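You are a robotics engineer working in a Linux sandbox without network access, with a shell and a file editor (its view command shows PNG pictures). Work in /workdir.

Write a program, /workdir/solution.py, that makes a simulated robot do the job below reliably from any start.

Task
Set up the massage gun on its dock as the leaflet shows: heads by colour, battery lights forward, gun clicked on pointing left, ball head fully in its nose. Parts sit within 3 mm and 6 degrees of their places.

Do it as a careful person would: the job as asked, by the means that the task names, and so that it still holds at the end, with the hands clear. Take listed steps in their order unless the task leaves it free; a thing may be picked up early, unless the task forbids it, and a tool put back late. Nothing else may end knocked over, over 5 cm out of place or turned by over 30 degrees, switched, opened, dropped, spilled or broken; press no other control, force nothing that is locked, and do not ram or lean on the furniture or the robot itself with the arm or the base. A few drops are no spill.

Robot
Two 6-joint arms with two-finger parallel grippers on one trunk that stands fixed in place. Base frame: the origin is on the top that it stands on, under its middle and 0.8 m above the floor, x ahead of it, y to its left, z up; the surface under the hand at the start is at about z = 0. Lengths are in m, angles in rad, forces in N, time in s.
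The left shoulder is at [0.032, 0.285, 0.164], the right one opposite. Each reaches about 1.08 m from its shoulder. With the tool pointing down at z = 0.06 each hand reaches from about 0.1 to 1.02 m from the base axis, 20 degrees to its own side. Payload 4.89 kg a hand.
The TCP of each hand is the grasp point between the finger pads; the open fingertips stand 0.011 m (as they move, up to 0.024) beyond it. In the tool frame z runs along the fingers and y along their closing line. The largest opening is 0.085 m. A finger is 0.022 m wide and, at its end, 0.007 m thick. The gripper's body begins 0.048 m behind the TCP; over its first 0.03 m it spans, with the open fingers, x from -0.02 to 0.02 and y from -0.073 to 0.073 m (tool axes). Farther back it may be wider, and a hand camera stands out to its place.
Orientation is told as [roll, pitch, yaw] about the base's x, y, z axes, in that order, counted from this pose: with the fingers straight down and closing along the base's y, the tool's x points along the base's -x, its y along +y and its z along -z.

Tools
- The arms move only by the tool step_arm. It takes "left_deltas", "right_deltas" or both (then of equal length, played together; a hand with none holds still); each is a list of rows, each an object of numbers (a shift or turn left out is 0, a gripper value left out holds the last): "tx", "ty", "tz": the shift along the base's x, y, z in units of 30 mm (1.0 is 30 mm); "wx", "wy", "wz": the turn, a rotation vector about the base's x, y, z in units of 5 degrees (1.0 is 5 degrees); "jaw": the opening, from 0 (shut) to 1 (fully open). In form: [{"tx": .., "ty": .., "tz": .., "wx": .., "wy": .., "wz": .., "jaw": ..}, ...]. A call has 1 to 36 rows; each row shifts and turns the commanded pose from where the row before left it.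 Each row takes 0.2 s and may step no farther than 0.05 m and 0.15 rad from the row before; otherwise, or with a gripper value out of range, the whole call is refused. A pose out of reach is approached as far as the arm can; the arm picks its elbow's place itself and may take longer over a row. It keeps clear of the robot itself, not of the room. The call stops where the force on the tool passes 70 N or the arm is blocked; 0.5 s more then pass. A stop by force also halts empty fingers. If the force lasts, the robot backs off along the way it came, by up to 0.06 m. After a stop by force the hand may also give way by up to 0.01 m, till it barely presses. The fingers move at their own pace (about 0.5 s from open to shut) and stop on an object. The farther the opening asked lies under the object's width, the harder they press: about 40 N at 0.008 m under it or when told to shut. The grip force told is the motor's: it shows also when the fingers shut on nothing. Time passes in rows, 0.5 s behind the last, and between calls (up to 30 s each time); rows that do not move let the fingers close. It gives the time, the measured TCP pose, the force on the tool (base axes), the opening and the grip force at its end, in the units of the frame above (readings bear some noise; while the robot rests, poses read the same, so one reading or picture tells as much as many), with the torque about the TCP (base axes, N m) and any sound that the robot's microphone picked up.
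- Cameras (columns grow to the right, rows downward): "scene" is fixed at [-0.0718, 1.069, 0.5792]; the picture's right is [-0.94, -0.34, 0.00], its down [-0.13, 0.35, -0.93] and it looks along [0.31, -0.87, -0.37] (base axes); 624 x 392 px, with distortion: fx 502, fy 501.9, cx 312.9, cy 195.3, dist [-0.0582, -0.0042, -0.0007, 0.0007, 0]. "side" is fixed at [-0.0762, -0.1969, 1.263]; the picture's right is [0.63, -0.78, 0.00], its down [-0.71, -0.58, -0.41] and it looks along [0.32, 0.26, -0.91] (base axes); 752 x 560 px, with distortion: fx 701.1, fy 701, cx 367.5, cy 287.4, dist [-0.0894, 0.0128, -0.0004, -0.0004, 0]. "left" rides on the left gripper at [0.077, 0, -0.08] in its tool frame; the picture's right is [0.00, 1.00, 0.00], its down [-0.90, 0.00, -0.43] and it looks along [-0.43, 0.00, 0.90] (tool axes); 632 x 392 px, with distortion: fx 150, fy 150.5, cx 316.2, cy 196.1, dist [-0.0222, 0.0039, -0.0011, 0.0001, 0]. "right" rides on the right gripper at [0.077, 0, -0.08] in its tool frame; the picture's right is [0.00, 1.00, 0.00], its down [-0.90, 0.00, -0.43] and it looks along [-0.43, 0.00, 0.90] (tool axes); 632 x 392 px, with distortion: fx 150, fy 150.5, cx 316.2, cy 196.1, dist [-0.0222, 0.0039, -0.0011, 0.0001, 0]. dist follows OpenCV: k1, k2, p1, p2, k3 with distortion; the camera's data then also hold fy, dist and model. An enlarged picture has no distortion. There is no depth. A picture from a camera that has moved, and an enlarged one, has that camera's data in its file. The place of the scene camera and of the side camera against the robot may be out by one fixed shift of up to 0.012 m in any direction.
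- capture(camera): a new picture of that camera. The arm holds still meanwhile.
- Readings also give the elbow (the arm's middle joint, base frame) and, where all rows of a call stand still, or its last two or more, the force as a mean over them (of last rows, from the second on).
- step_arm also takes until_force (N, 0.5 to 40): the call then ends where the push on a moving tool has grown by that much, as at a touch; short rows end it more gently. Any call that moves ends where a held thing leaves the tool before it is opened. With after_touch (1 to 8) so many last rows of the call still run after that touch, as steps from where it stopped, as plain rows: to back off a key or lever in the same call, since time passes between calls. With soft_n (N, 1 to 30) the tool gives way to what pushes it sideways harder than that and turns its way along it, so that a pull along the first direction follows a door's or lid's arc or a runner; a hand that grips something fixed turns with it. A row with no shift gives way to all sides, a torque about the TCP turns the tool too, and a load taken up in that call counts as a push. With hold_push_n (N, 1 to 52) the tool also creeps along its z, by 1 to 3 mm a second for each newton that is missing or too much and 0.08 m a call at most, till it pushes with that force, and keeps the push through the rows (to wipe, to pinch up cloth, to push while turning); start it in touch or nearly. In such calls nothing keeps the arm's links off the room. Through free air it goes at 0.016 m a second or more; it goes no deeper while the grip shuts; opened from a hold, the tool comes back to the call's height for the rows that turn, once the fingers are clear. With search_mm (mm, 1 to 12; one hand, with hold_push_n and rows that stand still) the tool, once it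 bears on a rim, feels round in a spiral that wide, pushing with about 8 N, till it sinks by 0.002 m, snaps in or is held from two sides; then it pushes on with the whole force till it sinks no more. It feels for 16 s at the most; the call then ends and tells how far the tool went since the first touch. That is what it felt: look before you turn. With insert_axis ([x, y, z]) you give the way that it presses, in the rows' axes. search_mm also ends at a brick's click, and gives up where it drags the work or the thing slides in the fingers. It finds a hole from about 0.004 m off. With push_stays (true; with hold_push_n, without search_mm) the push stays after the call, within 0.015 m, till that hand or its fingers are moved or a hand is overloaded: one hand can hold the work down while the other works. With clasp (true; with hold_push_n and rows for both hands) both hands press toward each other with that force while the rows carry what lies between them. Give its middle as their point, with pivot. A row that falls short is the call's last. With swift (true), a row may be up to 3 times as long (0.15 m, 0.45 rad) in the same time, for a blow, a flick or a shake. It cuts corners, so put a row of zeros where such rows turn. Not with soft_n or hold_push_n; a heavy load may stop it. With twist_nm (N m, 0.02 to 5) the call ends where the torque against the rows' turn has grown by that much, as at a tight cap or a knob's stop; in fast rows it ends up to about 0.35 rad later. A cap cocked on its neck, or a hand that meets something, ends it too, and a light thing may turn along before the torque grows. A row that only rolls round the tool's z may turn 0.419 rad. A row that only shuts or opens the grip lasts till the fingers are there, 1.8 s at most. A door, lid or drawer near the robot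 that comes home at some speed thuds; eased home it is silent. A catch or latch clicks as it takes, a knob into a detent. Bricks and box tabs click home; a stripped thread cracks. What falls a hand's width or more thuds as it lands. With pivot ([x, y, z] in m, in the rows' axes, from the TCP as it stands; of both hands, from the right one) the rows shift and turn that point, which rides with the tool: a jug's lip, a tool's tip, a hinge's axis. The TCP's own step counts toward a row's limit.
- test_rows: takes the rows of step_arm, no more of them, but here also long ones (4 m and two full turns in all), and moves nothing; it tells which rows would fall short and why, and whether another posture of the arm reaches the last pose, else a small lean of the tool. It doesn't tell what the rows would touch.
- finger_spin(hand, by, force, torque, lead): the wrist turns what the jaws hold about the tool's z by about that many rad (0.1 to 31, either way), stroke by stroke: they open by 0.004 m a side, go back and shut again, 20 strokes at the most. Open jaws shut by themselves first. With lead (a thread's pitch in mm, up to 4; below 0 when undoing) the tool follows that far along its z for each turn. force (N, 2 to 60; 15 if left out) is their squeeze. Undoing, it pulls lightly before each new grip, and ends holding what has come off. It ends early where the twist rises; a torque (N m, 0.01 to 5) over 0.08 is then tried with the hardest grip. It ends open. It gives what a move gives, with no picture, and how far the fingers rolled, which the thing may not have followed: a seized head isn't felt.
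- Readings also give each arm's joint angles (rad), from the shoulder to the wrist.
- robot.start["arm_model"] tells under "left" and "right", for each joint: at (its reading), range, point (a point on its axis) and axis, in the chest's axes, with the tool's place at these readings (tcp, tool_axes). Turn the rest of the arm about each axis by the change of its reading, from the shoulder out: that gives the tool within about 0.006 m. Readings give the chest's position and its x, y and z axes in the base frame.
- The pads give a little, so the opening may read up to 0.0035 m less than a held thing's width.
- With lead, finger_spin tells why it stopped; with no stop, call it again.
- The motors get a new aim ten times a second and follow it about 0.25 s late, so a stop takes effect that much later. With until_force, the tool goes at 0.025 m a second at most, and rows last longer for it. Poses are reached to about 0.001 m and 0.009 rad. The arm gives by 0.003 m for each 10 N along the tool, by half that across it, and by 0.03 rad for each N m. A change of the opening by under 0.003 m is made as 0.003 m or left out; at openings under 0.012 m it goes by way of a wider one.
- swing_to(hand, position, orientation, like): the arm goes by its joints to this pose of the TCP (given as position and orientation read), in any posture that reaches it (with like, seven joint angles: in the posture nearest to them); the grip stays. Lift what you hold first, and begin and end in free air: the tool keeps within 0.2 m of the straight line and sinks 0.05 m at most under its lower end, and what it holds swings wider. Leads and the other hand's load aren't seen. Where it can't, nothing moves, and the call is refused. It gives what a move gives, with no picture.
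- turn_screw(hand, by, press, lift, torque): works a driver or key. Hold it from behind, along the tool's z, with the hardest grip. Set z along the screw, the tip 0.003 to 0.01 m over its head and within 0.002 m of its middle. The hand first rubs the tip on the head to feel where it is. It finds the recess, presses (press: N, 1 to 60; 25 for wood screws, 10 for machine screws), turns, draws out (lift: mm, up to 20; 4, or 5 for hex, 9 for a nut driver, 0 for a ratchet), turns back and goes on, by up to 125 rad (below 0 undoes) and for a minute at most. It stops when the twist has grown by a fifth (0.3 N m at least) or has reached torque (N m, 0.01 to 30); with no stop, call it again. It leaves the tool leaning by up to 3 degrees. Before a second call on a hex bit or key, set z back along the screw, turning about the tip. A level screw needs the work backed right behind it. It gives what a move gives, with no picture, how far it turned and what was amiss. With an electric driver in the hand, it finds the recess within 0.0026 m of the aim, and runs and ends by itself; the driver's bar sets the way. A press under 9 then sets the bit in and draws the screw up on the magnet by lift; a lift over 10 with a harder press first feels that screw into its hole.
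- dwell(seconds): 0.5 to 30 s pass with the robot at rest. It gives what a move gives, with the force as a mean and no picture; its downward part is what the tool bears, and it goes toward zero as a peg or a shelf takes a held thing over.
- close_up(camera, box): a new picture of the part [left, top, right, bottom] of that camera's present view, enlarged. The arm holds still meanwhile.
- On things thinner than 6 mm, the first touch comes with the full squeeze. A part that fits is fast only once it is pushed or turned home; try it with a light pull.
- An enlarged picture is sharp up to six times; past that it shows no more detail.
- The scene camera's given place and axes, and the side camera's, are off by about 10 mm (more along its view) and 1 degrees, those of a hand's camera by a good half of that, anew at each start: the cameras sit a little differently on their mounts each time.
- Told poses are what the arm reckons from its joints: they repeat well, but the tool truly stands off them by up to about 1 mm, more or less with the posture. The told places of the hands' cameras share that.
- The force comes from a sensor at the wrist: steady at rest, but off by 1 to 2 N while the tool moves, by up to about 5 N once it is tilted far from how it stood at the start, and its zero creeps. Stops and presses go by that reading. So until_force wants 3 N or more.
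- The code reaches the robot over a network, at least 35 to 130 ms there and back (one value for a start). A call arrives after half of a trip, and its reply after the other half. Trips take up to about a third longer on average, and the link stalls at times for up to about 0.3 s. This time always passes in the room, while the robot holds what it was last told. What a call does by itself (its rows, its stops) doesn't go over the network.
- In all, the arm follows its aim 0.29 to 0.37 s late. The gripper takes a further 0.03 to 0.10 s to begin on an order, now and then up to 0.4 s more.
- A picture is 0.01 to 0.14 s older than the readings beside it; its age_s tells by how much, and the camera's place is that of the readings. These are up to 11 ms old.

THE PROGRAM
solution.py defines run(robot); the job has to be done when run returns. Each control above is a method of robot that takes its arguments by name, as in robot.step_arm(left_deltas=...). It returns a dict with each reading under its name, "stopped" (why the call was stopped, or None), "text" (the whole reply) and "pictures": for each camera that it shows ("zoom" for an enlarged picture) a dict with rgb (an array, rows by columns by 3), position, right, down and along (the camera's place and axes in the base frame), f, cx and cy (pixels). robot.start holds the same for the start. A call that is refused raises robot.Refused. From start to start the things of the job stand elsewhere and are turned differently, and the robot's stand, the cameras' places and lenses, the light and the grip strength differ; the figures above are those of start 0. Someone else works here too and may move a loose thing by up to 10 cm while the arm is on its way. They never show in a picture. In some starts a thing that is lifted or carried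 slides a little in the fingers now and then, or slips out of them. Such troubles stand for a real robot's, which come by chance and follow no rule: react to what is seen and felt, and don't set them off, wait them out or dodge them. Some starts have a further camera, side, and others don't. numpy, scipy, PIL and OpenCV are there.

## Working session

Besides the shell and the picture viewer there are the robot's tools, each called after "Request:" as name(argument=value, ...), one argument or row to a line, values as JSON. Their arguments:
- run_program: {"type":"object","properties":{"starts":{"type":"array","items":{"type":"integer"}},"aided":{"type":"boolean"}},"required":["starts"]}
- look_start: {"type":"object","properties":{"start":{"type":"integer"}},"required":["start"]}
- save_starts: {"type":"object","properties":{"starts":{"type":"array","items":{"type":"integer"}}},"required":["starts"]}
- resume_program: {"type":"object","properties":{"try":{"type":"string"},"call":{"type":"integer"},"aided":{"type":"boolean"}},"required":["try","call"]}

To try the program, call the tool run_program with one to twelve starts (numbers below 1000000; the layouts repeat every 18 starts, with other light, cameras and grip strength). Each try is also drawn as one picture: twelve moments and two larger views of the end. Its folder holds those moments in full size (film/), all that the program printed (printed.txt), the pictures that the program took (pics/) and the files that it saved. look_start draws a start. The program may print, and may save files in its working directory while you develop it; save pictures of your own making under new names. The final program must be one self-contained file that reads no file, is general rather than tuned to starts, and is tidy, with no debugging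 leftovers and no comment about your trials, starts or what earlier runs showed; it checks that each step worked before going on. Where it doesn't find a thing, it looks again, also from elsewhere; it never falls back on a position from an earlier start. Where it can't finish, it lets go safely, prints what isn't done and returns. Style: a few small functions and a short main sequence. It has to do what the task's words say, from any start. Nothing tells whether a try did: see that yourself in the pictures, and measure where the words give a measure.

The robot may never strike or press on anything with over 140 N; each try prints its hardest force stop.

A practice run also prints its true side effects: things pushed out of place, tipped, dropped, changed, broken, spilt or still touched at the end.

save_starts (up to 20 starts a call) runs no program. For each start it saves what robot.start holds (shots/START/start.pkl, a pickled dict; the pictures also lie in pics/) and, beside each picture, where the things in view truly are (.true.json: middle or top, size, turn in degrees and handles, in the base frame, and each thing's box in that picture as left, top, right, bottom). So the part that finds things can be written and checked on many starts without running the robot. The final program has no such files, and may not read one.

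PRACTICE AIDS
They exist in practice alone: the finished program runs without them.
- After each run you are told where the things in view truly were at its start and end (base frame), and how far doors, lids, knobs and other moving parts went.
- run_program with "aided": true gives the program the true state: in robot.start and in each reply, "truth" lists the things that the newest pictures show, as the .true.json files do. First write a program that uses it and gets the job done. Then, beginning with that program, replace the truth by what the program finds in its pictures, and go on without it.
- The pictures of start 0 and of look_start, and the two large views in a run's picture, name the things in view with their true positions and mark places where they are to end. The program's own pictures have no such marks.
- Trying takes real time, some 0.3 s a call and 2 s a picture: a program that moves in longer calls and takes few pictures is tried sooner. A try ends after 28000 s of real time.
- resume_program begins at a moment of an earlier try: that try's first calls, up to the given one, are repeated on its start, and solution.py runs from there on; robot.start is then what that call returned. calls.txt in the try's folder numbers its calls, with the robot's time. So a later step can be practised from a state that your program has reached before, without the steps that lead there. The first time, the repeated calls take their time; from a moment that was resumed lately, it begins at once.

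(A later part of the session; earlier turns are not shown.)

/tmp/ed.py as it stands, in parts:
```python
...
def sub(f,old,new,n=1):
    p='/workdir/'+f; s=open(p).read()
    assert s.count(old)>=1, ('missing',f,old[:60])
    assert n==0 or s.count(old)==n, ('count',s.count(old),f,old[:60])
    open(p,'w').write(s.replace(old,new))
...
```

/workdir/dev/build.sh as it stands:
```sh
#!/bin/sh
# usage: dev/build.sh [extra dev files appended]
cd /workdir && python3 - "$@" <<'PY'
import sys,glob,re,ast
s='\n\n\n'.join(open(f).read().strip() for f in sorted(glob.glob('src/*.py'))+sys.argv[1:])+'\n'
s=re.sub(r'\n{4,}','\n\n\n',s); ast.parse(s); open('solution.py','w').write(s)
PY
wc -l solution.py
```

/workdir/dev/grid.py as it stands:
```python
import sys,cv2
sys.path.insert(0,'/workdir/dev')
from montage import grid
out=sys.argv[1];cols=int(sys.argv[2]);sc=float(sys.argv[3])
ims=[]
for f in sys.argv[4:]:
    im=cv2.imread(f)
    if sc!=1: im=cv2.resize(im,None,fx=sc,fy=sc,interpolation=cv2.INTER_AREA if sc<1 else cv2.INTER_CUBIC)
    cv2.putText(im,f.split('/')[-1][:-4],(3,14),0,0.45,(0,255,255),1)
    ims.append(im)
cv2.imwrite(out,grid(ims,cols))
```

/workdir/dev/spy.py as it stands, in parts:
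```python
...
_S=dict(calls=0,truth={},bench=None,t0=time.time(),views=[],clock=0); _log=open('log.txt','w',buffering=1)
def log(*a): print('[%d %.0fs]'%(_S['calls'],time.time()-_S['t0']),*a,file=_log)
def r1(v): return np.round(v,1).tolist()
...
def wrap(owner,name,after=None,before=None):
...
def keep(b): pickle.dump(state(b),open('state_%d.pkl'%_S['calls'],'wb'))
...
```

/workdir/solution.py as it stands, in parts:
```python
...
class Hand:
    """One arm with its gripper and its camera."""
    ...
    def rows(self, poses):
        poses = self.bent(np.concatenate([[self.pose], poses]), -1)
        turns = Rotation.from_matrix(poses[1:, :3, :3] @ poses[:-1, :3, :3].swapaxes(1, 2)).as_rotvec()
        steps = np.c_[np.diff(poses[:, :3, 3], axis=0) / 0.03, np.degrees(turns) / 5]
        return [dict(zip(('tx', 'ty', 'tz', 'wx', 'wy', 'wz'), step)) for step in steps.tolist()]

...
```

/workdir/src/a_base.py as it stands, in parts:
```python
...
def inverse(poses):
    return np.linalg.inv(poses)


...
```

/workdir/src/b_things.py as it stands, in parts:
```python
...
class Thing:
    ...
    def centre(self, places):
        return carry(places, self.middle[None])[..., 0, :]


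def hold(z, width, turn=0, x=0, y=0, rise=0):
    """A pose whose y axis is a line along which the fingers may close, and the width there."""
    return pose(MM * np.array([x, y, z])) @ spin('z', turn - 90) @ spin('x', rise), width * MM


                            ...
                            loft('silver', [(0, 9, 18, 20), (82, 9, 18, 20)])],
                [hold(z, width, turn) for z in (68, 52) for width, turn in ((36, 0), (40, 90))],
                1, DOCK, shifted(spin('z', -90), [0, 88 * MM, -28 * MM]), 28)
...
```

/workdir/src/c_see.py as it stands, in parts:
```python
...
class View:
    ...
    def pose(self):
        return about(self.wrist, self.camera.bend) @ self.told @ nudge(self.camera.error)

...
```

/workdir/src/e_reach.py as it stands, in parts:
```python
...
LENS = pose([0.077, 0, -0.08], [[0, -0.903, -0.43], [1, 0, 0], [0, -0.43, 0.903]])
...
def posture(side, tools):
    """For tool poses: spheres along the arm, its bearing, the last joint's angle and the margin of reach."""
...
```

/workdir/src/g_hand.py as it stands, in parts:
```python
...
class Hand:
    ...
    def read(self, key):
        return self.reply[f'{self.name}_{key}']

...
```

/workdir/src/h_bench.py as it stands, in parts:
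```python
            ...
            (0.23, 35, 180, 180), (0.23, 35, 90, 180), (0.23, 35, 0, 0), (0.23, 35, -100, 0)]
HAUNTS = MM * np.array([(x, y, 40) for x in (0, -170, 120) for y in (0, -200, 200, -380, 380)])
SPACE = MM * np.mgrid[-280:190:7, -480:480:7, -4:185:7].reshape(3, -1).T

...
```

```bash
cd /workdir; python3 dev/grid.py view/g.png 3 1 runs/030_start449/film/08_445s.png runs/030_start449/pics/191_zoom.png runs/030_start449/pics/192_zoom.png runs/030_start449/film/09_557s.png runs/030_start449/pics/264_zoom.png runs/030_start449/pics/268_zoom.png; cat > /tmp/a.py <<'E'
exec(open('/workdir/dev/lib.py').read())
import json
for no in (186,188,191,192,201,203):
    f=glob.glob('/workdir/runs/030_start449/pics/%03d_zoom.png'%no)[0]; p=json.load(open(f[:-3]+'json'))
    C=pose(p['position'],Rotation.from_matrix(np.c_[p['right'],p['down'],p['along']]).as_matrix()); L=pose(LENS[:3,3],Rotation.from_matrix(LENS[:3,:3]).as_matrix())
    T=C@inverse(L); print(no,T[:3,3],'x',T[:3,0],'y',T[:3,1],'z',T[:3,2], np.degrees(posture(-1,T[None])[2]))
E
python3 /tmp/a.py
```

```text
[ WARN:0@0.018] global loadsave.cpp:275 findDecoder imread_('runs/030_start449/pics/191_zoom.png'): can't open/read file: check file path/integrity
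[ WARN:0@0.018] global loadsave.cpp:275 findDecoder imread_('runs/030_start449/pics/192_zoom.png'): can't open/read file: check file path/integrity
Traceback (most recent call last):
  File "/workdir/dev/grid.py", line 11, in <module>
    cv2.imwrite(out,grid(ims,cols))
                    ~~~~^^^^^^^^^^
  File "/workdir/dev/montage.py", line 3, in grid
    h=max(i.shape[0] for i in ims);w=max(i.shape[1] for i in ims)
  File "/workdir/dev/montage.py", line 3, in <genexpr>
    h=max(i.shape[0] for i in ims);w=max(i.shape[1] for i in ims)
          ^^^^^^^
AttributeError: 'NoneType' object has no attribute 'shape'
Traceback (most recent call last):
  File "/tmp/a.py", line 4, in <module>
    f=glob.glob('/workdir/runs/030_start449/pics/%03d_zoom.png'%no)[0]; p=json.load(open(f[:-3]+'json'))
      ~~~~~~~~~~~~~~~~~~~~~~~~~~~~~~~~~~~~~~~~~~~~~~~~~~~~~~~~~~~~~^^^
IndexError: list index out of range
```

View /workdir/view/g.png

```text
The path /workdir/view/g.png does not exist. Please provide a valid path.
```

```bash
cd /workdir; ls runs/030_start449/pics | grep png | tr '\n' ' '; echo; ls runs/030_start455/pics | grep png | tr '\n' ' '; sed -n 250,275p runs/030_start455/calls.txt; df -h /workdir | tail -1
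```

```text
000_left.png 000_right.png 000_scene.png 000_side.png 005_zoom.png 008_zoom.png 011_zoom.png 013_zoom.png 017_zoom.png 018_zoom.png 023_zoom.png 024_zoom.png 027_zoom.png 028_zoom.png 030_zoom.png 031_zoom.png 036_zoom.png 038_zoom.png 042_zoom.png 046_zoom.png 047_zoom.png 052_zoom.png 053_zoom.png 057_zoom.png 058_zoom.png 060_zoom.png 061_zoom.png 065_zoom.png 066_zoom.png 073_zoom.png 074_zoom.png 081_zoom.png 084_zoom.png 087_zoom.png 088_zoom.png 096_zoom.png 097_zoom.png 105_zoom.png 108_zoom.png 113_zoom.png 114_zoom.png 121_zoom.png 122_zoom.png 129_zoom.png 131_zoom.png 135_zoom.png 136_zoom.png 143_zoom.png 144_zoom.png 151_zoom.png 154_zoom.png 157_zoom.png 158_zoom.png 165_zoom.png 166_zoom.png 172_zoom.png 175_zoom.png 178_zoom.png 179_zoom.png 188_zoom.png 189_zoom.png 197_zoom.png 200_zoom.png 203_zoom.png 204_zoom.png 210_zoom.png 211_zoom.png 219_zoom.png 222_zoom.png 225_zoom.png 226_zoom.png 236_zoom.png 238_zoom.png 240_zoom.png 242_zoom.png 245_zoom.png 247_zoom.png 249_zoom.png 251_zoom.png 253_zoom.png 255_zoom.png 258_zoom.png 260_zoom.png 264_zoom.png 266_zoom.png 268_zoom.png 270_zoom.png 275_zoom.png 277_zoom.png 279_zoom.png 281_zoom.png 283_zoom.png 285_zoom.png 288_zoom.png 290_zoom.png 292_zoom.png 294_zoom.png 296_zoom.png 299_zoom.png 301_zoom.png 303_zoom.png 305_zoom.png 307_zoom.png 309_zoom.png 311_zoom.png 313_zoom.png 316_zoom.png 318_zoom.png 320_zoom.png 322_zoom.png 325_zoom.png 327_zoom.png 329_zoom.png 332_zoom.png 334_zoom.png 337_zoom.png 339_zoom.png 341_zoom.png 343_zoom.png 345_zoom.png 348_zoom.png 350_zoom.png 352_zoom.png 354_zoom.png 356_zoom.png 358_zoom.png 362_zoom.png 364_zoom.png 366_zoom.png 368_zoom.png 370_zoom.png 372_zoom.png 374_zoom.png 376_zoom.png 378_zoom.png 381_zoom.png 383_zoom.png 385_zoom.png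 387_zoom.png 
000_left.png 000_right.png 000_scene.png 000_side.png 005_zoom.png 007_zoom.png 010_zoom.png 012_zoom.png 016_zoom.png 017_zoom.png 020_zoom.png 021_zoom.png 024_zoom.png 025_zoom.png 027_zoom.png 028_zoom.png 033_zoom.png 035_zoom.png 038_zoom.png 042_zoom.png 043_zoom.png 047_zoom.png 048_zoom.png 051_zoom.png 052_zoom.png 054_zoom.png 055_zoom.png 059_zoom.png 060_zoom.png 067_zoom.png 068_zoom.png 077_zoom.png 080_zoom.png 084_zoom.png 085_zoom.png 096_zoom.png 104_zoom.png 107_zoom.png 109_zoom.png 111_zoom.png 115_zoom.png 116_zoom.png 124_zoom.png 131_zoom.png 134_zoom.png 136_zoom.png 138_zoom.png 142_zoom.png 143_zoom.png 152_zoom.png 154_zoom.png 156_zoom.png 158_zoom.png 162_zoom.png 163_zoom.png 169_zoom.png 176_zoom.png 178_zoom.png 181_zoom.png 183_zoom.png 188_zoom.png 189_zoom.png 196_zoom.png 197_zoom.png 206_zoom.png 208_zoom.png 212_zoom.png 213_zoom.png 219_zoom.png 220_zoom.png 227_zoom.png 229_zoom.png 233_zoom.png 234_zoom.png 241_zoom.png 242_zoom.png 248_zoom.png 250_zoom.png 254_zoom.png 255_zoom.png 261_zoom.png 262_zoom.png 268_zoom.png 271_zoom.png 274_zoom.png 275_zoom.png 283_zoom.png 284_zoom.png 291_zoom.png 293_zoom.png 296_zoom.png 297_zoom.png 306_zoom.png 309_zoom.png 311_zoom.png 313_zoom.png 316_zoom.png 318_zoom.png 320_zoom.png 323_zoom.png 325_zoom.png 327_zoom.png 250 563.6 s step_arm
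251 564.9 s step_arm
252 566.2 s step_arm
253 569.8 s step_arm
254 569.8 s close_up
255 573.6 s step_arm
256 573.7 s close_up
257 575.4 s step_arm
258 578.9 s step_arm
259 579.0 s close_up
260 579.1 s close_up
261 580.3 s step_arm
262 583.2 s step_arm
263 584.6 s step_arm
264 585.9 s step_arm
265 588.1 s step_arm
266 589.4 s step_arm
267 590.7 s step_arm
268 594.9 s step_arm
269 595.0 s close_up
270 600.3 s step_arm
271 600.4 s close_up
272 603.3 s step_arm
273 603.4 s close_up
274 605.8 s step_arm
275 605.9 s close_up
/dev/vda        252G  6.2G   75G   8% /
```

```bash
cd /workdir; python3 dev/grid.py view/g.png 3 1 runs/030_start449/film/08_445s.png runs/030_start449/pics/225_zoom.png runs/030_start449/pics/226_zoom.png runs/030_start449/film/09_557s.png runs/030_start449/pics/264_zoom.png runs/030_start449/pics/268_zoom.png; cat > /tmp/a.py <<'E'
exec(open('/workdir/dev/lib.py').read())
import json
for no in (219,222,225,226,236,238):
    f=glob.glob('/workdir/runs/030_start449/pics/%03d_zoom.png'%no)[0]; p=json.load(open(f[:-3]+'json'))
    C=pose(p['position'],Rotation.from_matrix(np.c_[p['right'],p['down'],p['along']]).as_matrix()); L=pose(LENS[:3,3],Rotation.from_matrix(LENS[:3,:3]).as_matrix())
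    T=C@inverse(L); print(no,T[:3,3],'x',T[:3,0],'y',T[:3,1],'z',T[:3,2], np.degrees(posture(-1,T[None])[2]))
E
python3 /tmp/a.py
```

```text
219 [ 0.2458 -0.0066  0.2765] x [-0.892   0.049  -0.4494] y [-0.0518  0.9765  0.2093] z [ 0.4491  0.21   -0.8685] [53.2225]
222 [0.3567 0.1125 0.2491] x [-0.5546  0.7117 -0.4311] y [ 0.799   0.3107 -0.5149] z [-0.2325 -0.63   -0.741 ] [117.1605]
225 [ 0.2536 -0.3034  0.1035] x [-0.7932 -0.4197  0.4412] y [-0.4706  0.8823 -0.0068] z [-0.3864 -0.213  -0.8974] [-19.2896]
226 [ 0.2535 -0.3034  0.1035] x [-0.7933 -0.4197  0.4411] y [-0.4706  0.8823 -0.0068] z [-0.3864 -0.2129 -0.8974] [-19.2889]
236 [ 0.0916 -0.226   0.2096] x [ 0.7042 -0.4239  0.5696] y [-0.4849 -0.8731 -0.0503] z [ 0.5186 -0.2408 -0.8204] [-66.3087]
238 [ 0.2357 -0.1211  0.2147] x [ 0.5025 -0.7083  0.4958] y [-0.8646 -0.4115  0.2884] z [-0.0002 -0.5736 -0.8191] [-63.1323]
```

View /workdir/view/g.png

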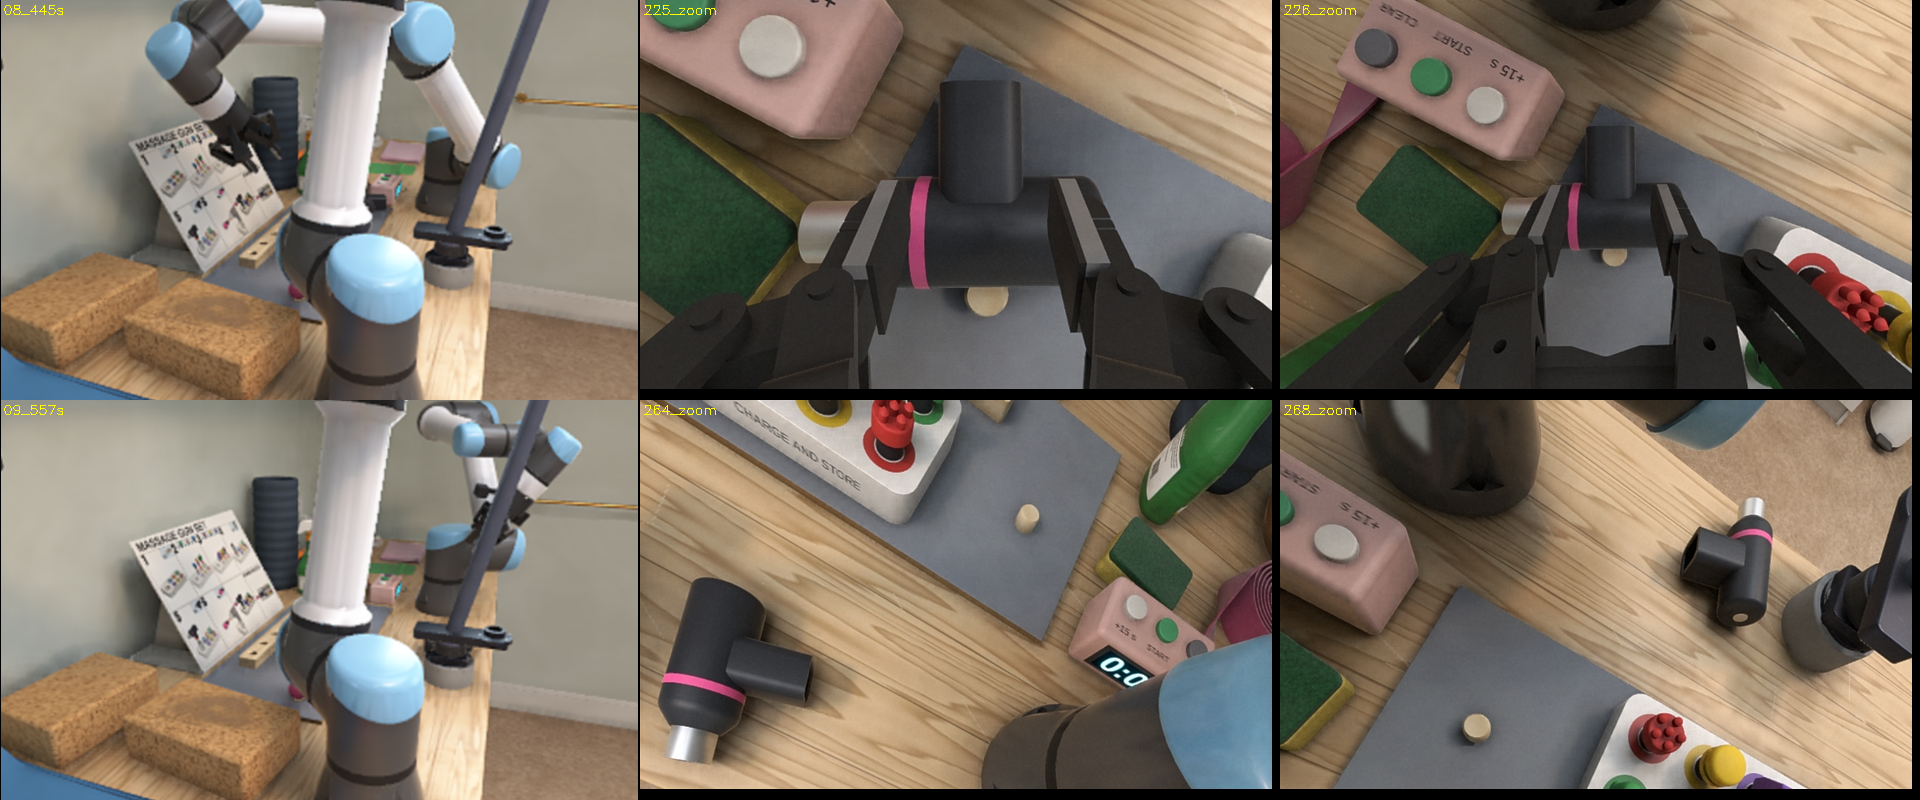

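```bash
cd /workdir; for f in $(grep -l "left the tool" runs/*/log.txt); do echo "## $f"; grep -n -B4 -A14 "reply.*left the tool" $f | grep -E "MOVE|left the tool|find " | cut -c1-230; done; grep -H "left the tool\|slid\|slipped" runs/*/printed.txt | cut -c1-150
```

```text
## runs/020_start203/log.txt
177-[297 1000s] == MOVE bullet head right cost 19.7 w 25 lean 15/15 from [0.335, 0.087, 0.021] to [0.388, 0.138, 0.022] cam [-0.5, 0.8, -0.3]
181:[306 1033s]    reply right stopped in row 22 (right hand): the held thing left the tool; the comm None F [0.3, -0.1, 0.8] at [0.3619, 0.1149, 0.1468] w 0.0157
182-[306 1033s] !! TROUBLE in put : the right hand was stopped: stopped in row 22 (right hand): the held thing left the tool; the commanded pose is now the measured one
184-[316 1054s]   find bullet head 4 merit 0.80 err [-0.1, -1.4, -1.6] tilt 89.6/90 at [0.364, 0.117, 0.02]
185-[316 1055s] == MOVE bullet head left cost 14.4 w 25 lean 45/45 from [0.364, 0.117, 0.02] to [0.294, -0.147, 0.058] cam [0.7, 0.2, -0.7]
195-[337 1129s] == MOVE ball head left cost 2.5 w 36 lean 0/0 from [0.251, 0.13, 0.028] to [0.266, 0.077, 0.161] cam [0.0, 1.0, -0.0]
## runs/020_start215/log.txt
22-[67 299s] == MOVE bullet head right cost 1.2 w 25 lean 0/0 from [0.356, 0.116, 0.043] to [0.294, -0.096, 0.058] cam [-0.7, -0.7, 0.0]
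26:[77 326s]    reply right stopped in row 5 (right hand): the held thing left the tool; the comma None F [-0.3, 0.3, -0.5] at [0.3407, 0.0638, 0.1567] w 0.0164
27-[77 326s] !! TROUBLE in put : the right hand was stopped: stopped in row 5 (right hand): the held thing left the tool; the commanded pose is now the measured one
29-[87 349s]   find bullet head 4 merit 0.69 err [0.2, -0.7, -1.7] tilt 0.0/0 at [0.362, 0.114, 0.041]
30-[87 351s] == MOVE bullet head right cost 1.4 w 25 lean 0/0 from [0.362, 0.114, 0.041] to [0.294, -0.096, 0.058] cam [-0.7, -0.7, 0.0]
40-[108 408s] == MOVE flat head right cost 1.1 w 34 lean 0/0 from [0.395, -0.078, 0.036] to [0.295, -0.039, 0.048] cam [-0.7, -0.7, 0.0]
## runs/021_start223/log.txt
85-[194 745s] == MOVE gun right cost 2.0 w 48 lean 0/0 from [0.277, -0.283, 0.053] to [0.266, 0.05, 0.141] cam [0.0, 1.0, -0.0]
89:[205 770s]    reply right stopped in row 6 (right hand): the held thing left the tool; the comma thud F [-0.5, 0.3, -0.8] at [0.287, -0.2517, 0.2047] w 0.0389
90-[205 770s] !! TROUBLE in put : the right hand was stopped: stopped in row 6 (right hand): the held thing left the tool; the commanded pose is now the measured one
92-[215 797s]   find gun 4 merit 0.67 err [-0.4, -1.4, -0.1] tilt 0.0/0 dyaw 0.7 at [0.278, -0.284, 0.053]
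93-[215 797s] == MOVE gun right cost 3.0 w 48 lean 0/0 from [0.278, -0.284, 0.053] to [0.266, 0.05, 0.141] cam [0.0, 1.0, -0.0]
## runs/027_start375/log.txt
52-[133 442s] == MOVE cushion head right cost 1.1 w 34 lean 0/0 from [0.438, -0.131, 0.037] to [0.236, -0.094, 0.053] cam [-0.7, -0.7, 0.0]
55:[141 459s]    reply right stopped in row 2 (right hand): the held thing left the tool; the comma None F [0.0, 0.0, -0.9] at [0.4391, -0.13, 0.0938] w 0.0245
56-[141 459s] !! TROUBLE in pick : the right hand was stopped: stopped in row 2 (right hand): the held thing left the tool; the commanded pose is now the measured one
58-[151 480s]   find cushion head 4 merit 0.75 err [-0.1, 1.3, -0.5] tilt 0.0/0 at [0.437, -0.129, 0.037]
59-[151 481s] == MOVE cushion head right cost 1.6 w 34 lean 0/0 from [0.437, -0.129, 0.037] to [0.236, -0.094, 0.053] cam [0.5, -0.9, 0.0]
69-[174 550s] == MOVE wedge head left cost 11.5 w 23 lean 15/45 from [0.452, 0.04, 0.034] to [0.236, -0.037, 0.058] cam [-0.0, 0.7, -0.7]
79-[198 627s] == MOVE battery left cost 1.0 w 36 lean 0/0 from [0.401, 0.211, 0.059] to [0.265, 0.038, 0.065] cam [-1.0, -0.0, 0.0]
82:[206 643s]    reply left stopped in row 3 (left hand): the held thing left the tool; the comman None F [0.2, -0.3, -0.5] at [0.4007, 0.2113, 0.1253] w 0.0272
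83-[206 643s] !! TROUBLE in pick : the left hand was stopped: stopped in row 3 (left hand): the held thing left the tool; the commanded pose is now the measured one
85-[216 663s]   find battery 4 merit 0.79 err [-0.5, 0.2, -0.2] tilt 0.0/0 dyaw -0.6 at [0.403, 0.21, 0.059]
86-[216 664s] == MOVE battery left cost 1.3 w 36 lean 0/0 from [0.403, 0.21, 0.059] to [0.265, 0.038, 0.065] cam [1.0, 0.0, -0.0]
## runs/029_start441/log.txt
101-[247 867s] == MOVE gun left cost 8.9 w 35 lean 25/60 from [0.389, 0.191, 0.031] to [0.265, 0.049, 0.141] cam [0.5, -0.0, -0.9]
105:[256 894s]    reply left stopped in row 10 (left hand): the held thing left the tool; the comma thud F [0.2, 0.8, -0.6] at [0.3724, 0.1662, 0.1774] w 0.0259
106-[256 894s] !! TROUBLE in put : the left hand was stopped: stopped in row 10 (left hand): the held thing left the tool; the commanded pose is now the measured one
108-[266 920s]   find gun 4 merit 0.72 err [-0.3, -0.5, -0.5] tilt 86.1/86 dyaw -0.6 at [0.343, 0.173, 0.031]
109-[266 920s] == MOVE gun right cost 9.4 w 35 lean 26/60 from [0.343, 0.173, 0.031] to [0.265, 0.049, 0.141] cam [0.5, -0.0, -0.9]
runs/020_start203/printed.txt:bullet head: the right hand was stopped: stopped in row 22 (right hand): the held thing left the tool; the commanded pos
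runs/020_start215/printed.txt:bullet head: the right hand was stopped: stopped in row 5 (right hand): the held thing left the tool; the commanded pose
runs/021_start223/printed.txt:gun: the right hand was stopped: stopped in row 6 (right hand): the held thing left the tool; the commanded pose is now 
runs/023_start309/printed.txt:gun: the right hand was stopped: stopped in row 5 (right hand): the held thing left the tool; the commanded pose is now 
runs/023_start314/printed.txt:battery: the right hand was stopped: stopped in row 4 (right hand): the held thing left the tool; the commanded pose is 
runs/026_start416/printed.txt:gun: the right hand was stopped: stopped in row 5 (right hand): the held thing left the tool; the commanded pose is now 
runs/027_start375/printed.txt:cushion head: the right hand was stopped: stopped in row 2 (right hand): the held thing left the tool; the commanded pos
runs/027_start375/printed.txt:battery: the left hand was stopped: stopped in row 3 (left hand): the held thing left the tool; the commanded pose is no
runs/029_start441/printed.txt:gun: the left hand was stopped: stopped in row 10 (left hand): the held thing left the tool; the commanded pose is now t
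runs/030_start448/printed.txt:spiked head: the spiked head has slipped
runs/030_start448/printed.txt:gun: the right hand was stopped: stopped in row 4 (right hand): the held thing left the tool; the commanded pose is now 
runs/030_start449/printed.txt:gun: the right hand was stopped: stopped in row 20 (right hand): the held thing left the tool; the commanded pose is now
runs/030_start455/printed.txt:battery: the right hand was stopped: stopped in row 8 (right hand): the held thing left the tool; the commanded pose is 
runs/030_start462/printed.txt:gun: the gun has slid too far in the fingers
```

```bash
cd /workdir; (timeout 520 python3 dev/trand.py 11 > /tmp/tr11.txt 2>&1 &) ; timeout 520 python3 dev/trand.py 12 > /tmp/tr12.txt 2>&1; sleep 20; cat /tmp/tr11.txt /tmp/tr12.txt | cut -c1-600
```

```text
189 spiked head lying NONE at board [-54. -97.  50.] axis [-0.4 -0.9  0. ] x [0. 0. 1.] Y0 -0.05 [('cushi', 159)] 6s
191 cushion head lying NONE at board [ 31. -19.  18.] axis [0.4 0.9 0. ] x [-0. -0.  1.] Y0 -0.05 [('wedge', 113)] 15s
192 gun side-1 NONE at board [ -83. -176.   23.] axis [ 0.5 -0.8  0.1] x [-0.9 -0.5  0. ] Y0 -0.15 [('ball ', 407)] 7s
193 wedge head lying NONE at board [-67.  -6.  46.] axis [-0.4  0.9  0. ] x [0.9 0.4 0. ] Y0 -0.00 [('batte', 196)] 5s
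196 wedge head lying loop at board [-18.  60.  50.] axis [ 0.3 -1.   0. ] x [-0.  0.  1.] Y0 0.00 [('ball ', 181)] 33s
192 ball head lying NONE at board [-98. 168.  19.] axis [ 0.6 -0.8  0. ] x [-0.  0.  1.] Y0 -0.15 [] 9s
196 flat head lying NONE at board [36.  4. 18.] axis [-0.6 -0.8  0. ] x [-0.8  0.6  0. ] Y0 0.00 [('spike', 48)] 19s
ball lying NONE 1; ball lying ok0 12; battery lying ok0 2; battery lying ok1 9; battery lying ok3 3; gun side+1 ok0 1; gun side+1 ok1 3; gun side-1 NONE 1; gun side-1 ok1 3; gun side-1 ok2 4; gun side-1 ok3 1; head lying NONE 4; head lying loop 1; head lying ok0 10; head lying ok1 24; head lying ok2 2
189 fork head lying NONE at board [  22. -168.   12.] axis [-0.2  1.   0. ] x [1.  0.2 0. ] Y0 -0.05 [('gun', 91)] 7s
191 cushion head lying NONE at board [127. -48.  18.] axis [-0.7  0.7  0. ] x [-0.  0. -1.] Y0 -0.05 [('wedge', 142)] 7s
192 ball head lying NONE at board [-121.  160.   19.] axis [1.  0.1 0. ] x [-0. -0.  1.] Y0 -0.15 [] 9s
196 cushion head lying NONE at board [109. -68.  18.] axis [0.1 1.  0. ] x [-1.   0.1 -0. ] Y0 0.00 [('wedge', 123)] 6s
197 wedge head lying NONE at board [41. -9. 16.] axis [0.1 1.  0. ] x [ 0.  0. -1.] Y0 -0.05 [('ball ', 266)] 6s
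188 fork head lying NONE at board [122. -95.  12.] axis [ 0.6 -0.8  0. ] x [-0.8 -0.6  0. ] Y0 -0.05 [('cushi', 53)] 12s
188 battery lying NONE at board [-18. 174.  19.] axis [ 1.  -0.1  0. ] x [ 0. -0. -1.] Y0 -0.05 [('ball ', 77)] 17s
189 spiked head lying NONE at board [40. 59. 16.] axis [-0.3 -0.9  0. ] x [0. 0. 1.] Y0 -0.05 [('wedge', 58)] 10s
191 cushion head lying NONE at board [ 35. -84.  18.] axis [-0.5 -0.9  0. ] x [0. 0. 1.] Y0 -0.05 [('wedge', 173)] 9s
191 wedge head lying NONE at board [113.  62.  16.] axis [-0.3 -1.   0. ] x [-0. -0. -1.] Y0 -0.05 [('batte', 190)] 6s
196 wedge head lying loop at board [124.   5.  16.] axis [-0.1 -1.   0. ] x [-0. -0. -1.] Y0 0.00 [('gun', 268)] 31s
ball lying NONE 1; ball lying ok0 13; battery lying NONE 1; battery lying ok0 5; battery lying ok1 6; battery lying ok3 2; gun side+1 ok0 4; gun side+1 ok1 3; gun side-1 ok1 2; gun side-1 ok2 5; head lying NONE 8; head lying loop 1; head lying ok0 20; head lying ok1 22; head lying ok2 2
```

```bash
cd /workdir; cp solution.py /tmp/sol_check.py; diff -q solution.py dev/final_v4.py
cat > dev/dropper.py <<'E'
# ======== practice only: lets go of parts on the way, to exercise the recovery
_R=np.random.default_rng(); _DROPPED=set(); _send=Hand.send
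def _arm(b,p,m):
    _S['drop']=None
    if p not in _DROPPED and _R.random()<0.75: _S['drop']=2+int(_R.exponential(5)); log('  (will drop at row %d)'%_S['drop'])
    _DROPPED.add(p)
wrap(None,'transfer',before=_arm)
def _dropping(self,rows,**options):
    k=_S.get('drop')
    if len(self.load) and k is not None and not options and 'tx' in rows[0]:
        if k<len(rows):
            _S['drop']=None; rows=rows[:k+3]; rows[k]=dict(rows[k],jaw=min(1,self.read('width')/0.085+0.14))
            _send(self,rows); log('   DROPPED at',self.read('position'))
            self.reply=dict(self.reply,stopped='the held thing left the tool (injected)')
            return True
        _S['drop']=None if _S.get('lifted') else k-len(rows)
        _S['lifted']=not _S.get('lifted')
    return _send(self,rows,**options)
Hand.send=_dropping
wrap(None,'pick',before=lambda *a:_S.update(lifted=False))
wrap(None,'way_round',before=lambda b,p:(keep(b),log('  way_round',p.name,'at',p.centre(b.places[p]).round(3).tolist(),'axis',r1(b.places[p][:3,2]))))
E
python3 - <<'E'
exec(open('/workdir/dev/ed.py').read())
sub('src/h_bench.py',"for x in (0, -170, 120) for y","for x in (0, -200, 120) for y")
sub('src/h_bench.py',"np.mgrid[-280:190:7,","np.mgrid[-380:190:7,")
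sub('src/b_things.py',"""                [hold(z, width, turn) for z in (68, 52) for width, turn in ((36, 0), (40, 90))],""",
"""                [hold(z, width, turn) for z in (68, 52, 30, 12) for width, turn in ((36, 0), (40, 90))] +
                [hold(93, 23), hold(93, 27, 90)],""")
E
dev/build.sh dev/spy.py dev/dropper.py; python3 dev/tplan.py 016 2>&1 | tail -22 | cut -c1-200
```

```text
1428 solution.py
  ball head     left  cost 6.9 w 36 lean 15/15 gap 10.2/16.5 tip [-3 -1 46] cam [0. 1. 0.]  0.2s
016_start196
  fork head     left  cost 2.5 w 17 lean 0/0 gap 18.3/18.6 tip [ 0  0 37] cam [-0.  1. -0.]  0.5s
  bullet head   left  cost 1.1 w 26 lean 0/0 gap 11.2/11.3 tip [ 0  0 30] cam [-0.7  0.7 -0. ]  1.1s
  flat head     left  cost 1.0 w 34 lean 0/0 gap 13.1/13.6 tip [ 0  0 32] cam [-0.7  0.7 -0. ]  1.4s
  spiked head   left  cost 1.2 w 32 lean 0/0 gap 12.2/12.6 tip [ 0  0 31] cam [-0.9  0.4 -0. ]  0.8s
  cushion head  left  cost 1.0 w 34 lean 0/0 gap 14.4/13.3 tip [ 0  0 33] cam [-0.5  0.9 -0. ]  1.5s
  wedge head    left  cost 3.6 w 32 lean 0/0 gap 10.4/5.4 tip [ 0  0 33] cam [-1. -0. -0.]  0.5s
  battery       left  cost 1.0 w 36 lean 0/0 gap 25.0/25.0 tip [ 0  0 54] cam [-1. -0. -0.]  0.5s
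  gun           left  cost 10.3 w 35 lean 4/0 gap 13.4/18.0 tip [ 0 -6 21] cam [-0.9 -0.5 -0. ] REST [0.39 0.24 0.03] 2.6s
  gun           right cost 9.3 w 35 lean 30/60 gap 19.0/8.7 tip [ 0  1 17] cam [ 0.5  0.  -0.9]  0.4s
  ball head     left  cost 6.4 w 36 lean 21/21 gap 8.3/17.3 tip [-3 -1 45] cam [ 0.1 -1.   0.3]  0.3s
016_start197
  fork head     left  cost 2.5 w 17 lean 0/0 gap 18.7/18.6 tip [ 0  0 37] cam [0. 1. 0.]  0.5s
  bullet head   left  cost 1.1 w 26 lean 0/0 gap 12.9/11.6 tip [ 0  0 30] cam [-0.5  0.9  0. ]  1.1s
  flat head     left  cost 1.0 w 34 lean 0/0 gap 13.4/13.6 tip [ 0  0 32] cam [-0.7  0.7  0. ]  1.4s
  spiked head   left  cost 1.1 w 32 lean 0/0 gap 12.4/12.6 tip [ 0  0 31] cam [-0.7  0.7  0. ]  0.8s
  cushion head  left  cost 1.0 w 34 lean 0/0 gap 14.3/13.3 tip [ 0  0 33] cam [-0.5  0.9  0. ]  1.4s
  wedge head    left  cost 3.5 w 32 lean 0/0 gap 10.2/5.4 tip [ 0  0 33] cam [-1.  0. -0.]  0.5s
  battery       left  cost 0.9 w 36 lean 0/0 gap 25.0/25.0 tip [ 0  0 54] cam [-1.  0. -0.]  0.5s
  gun           right cost 9.3 w 35 lean 25/60 gap 9.3/8.7 tip [ 0  1 17] cam [ 0.5 -0.  -0.9]  0.3s
  ball head     left  cost 3.5 w 36 lean 0/0 gap 11.9/16.5 tip [-8  0 46] cam [0. 1. 0.]  0.2s
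```

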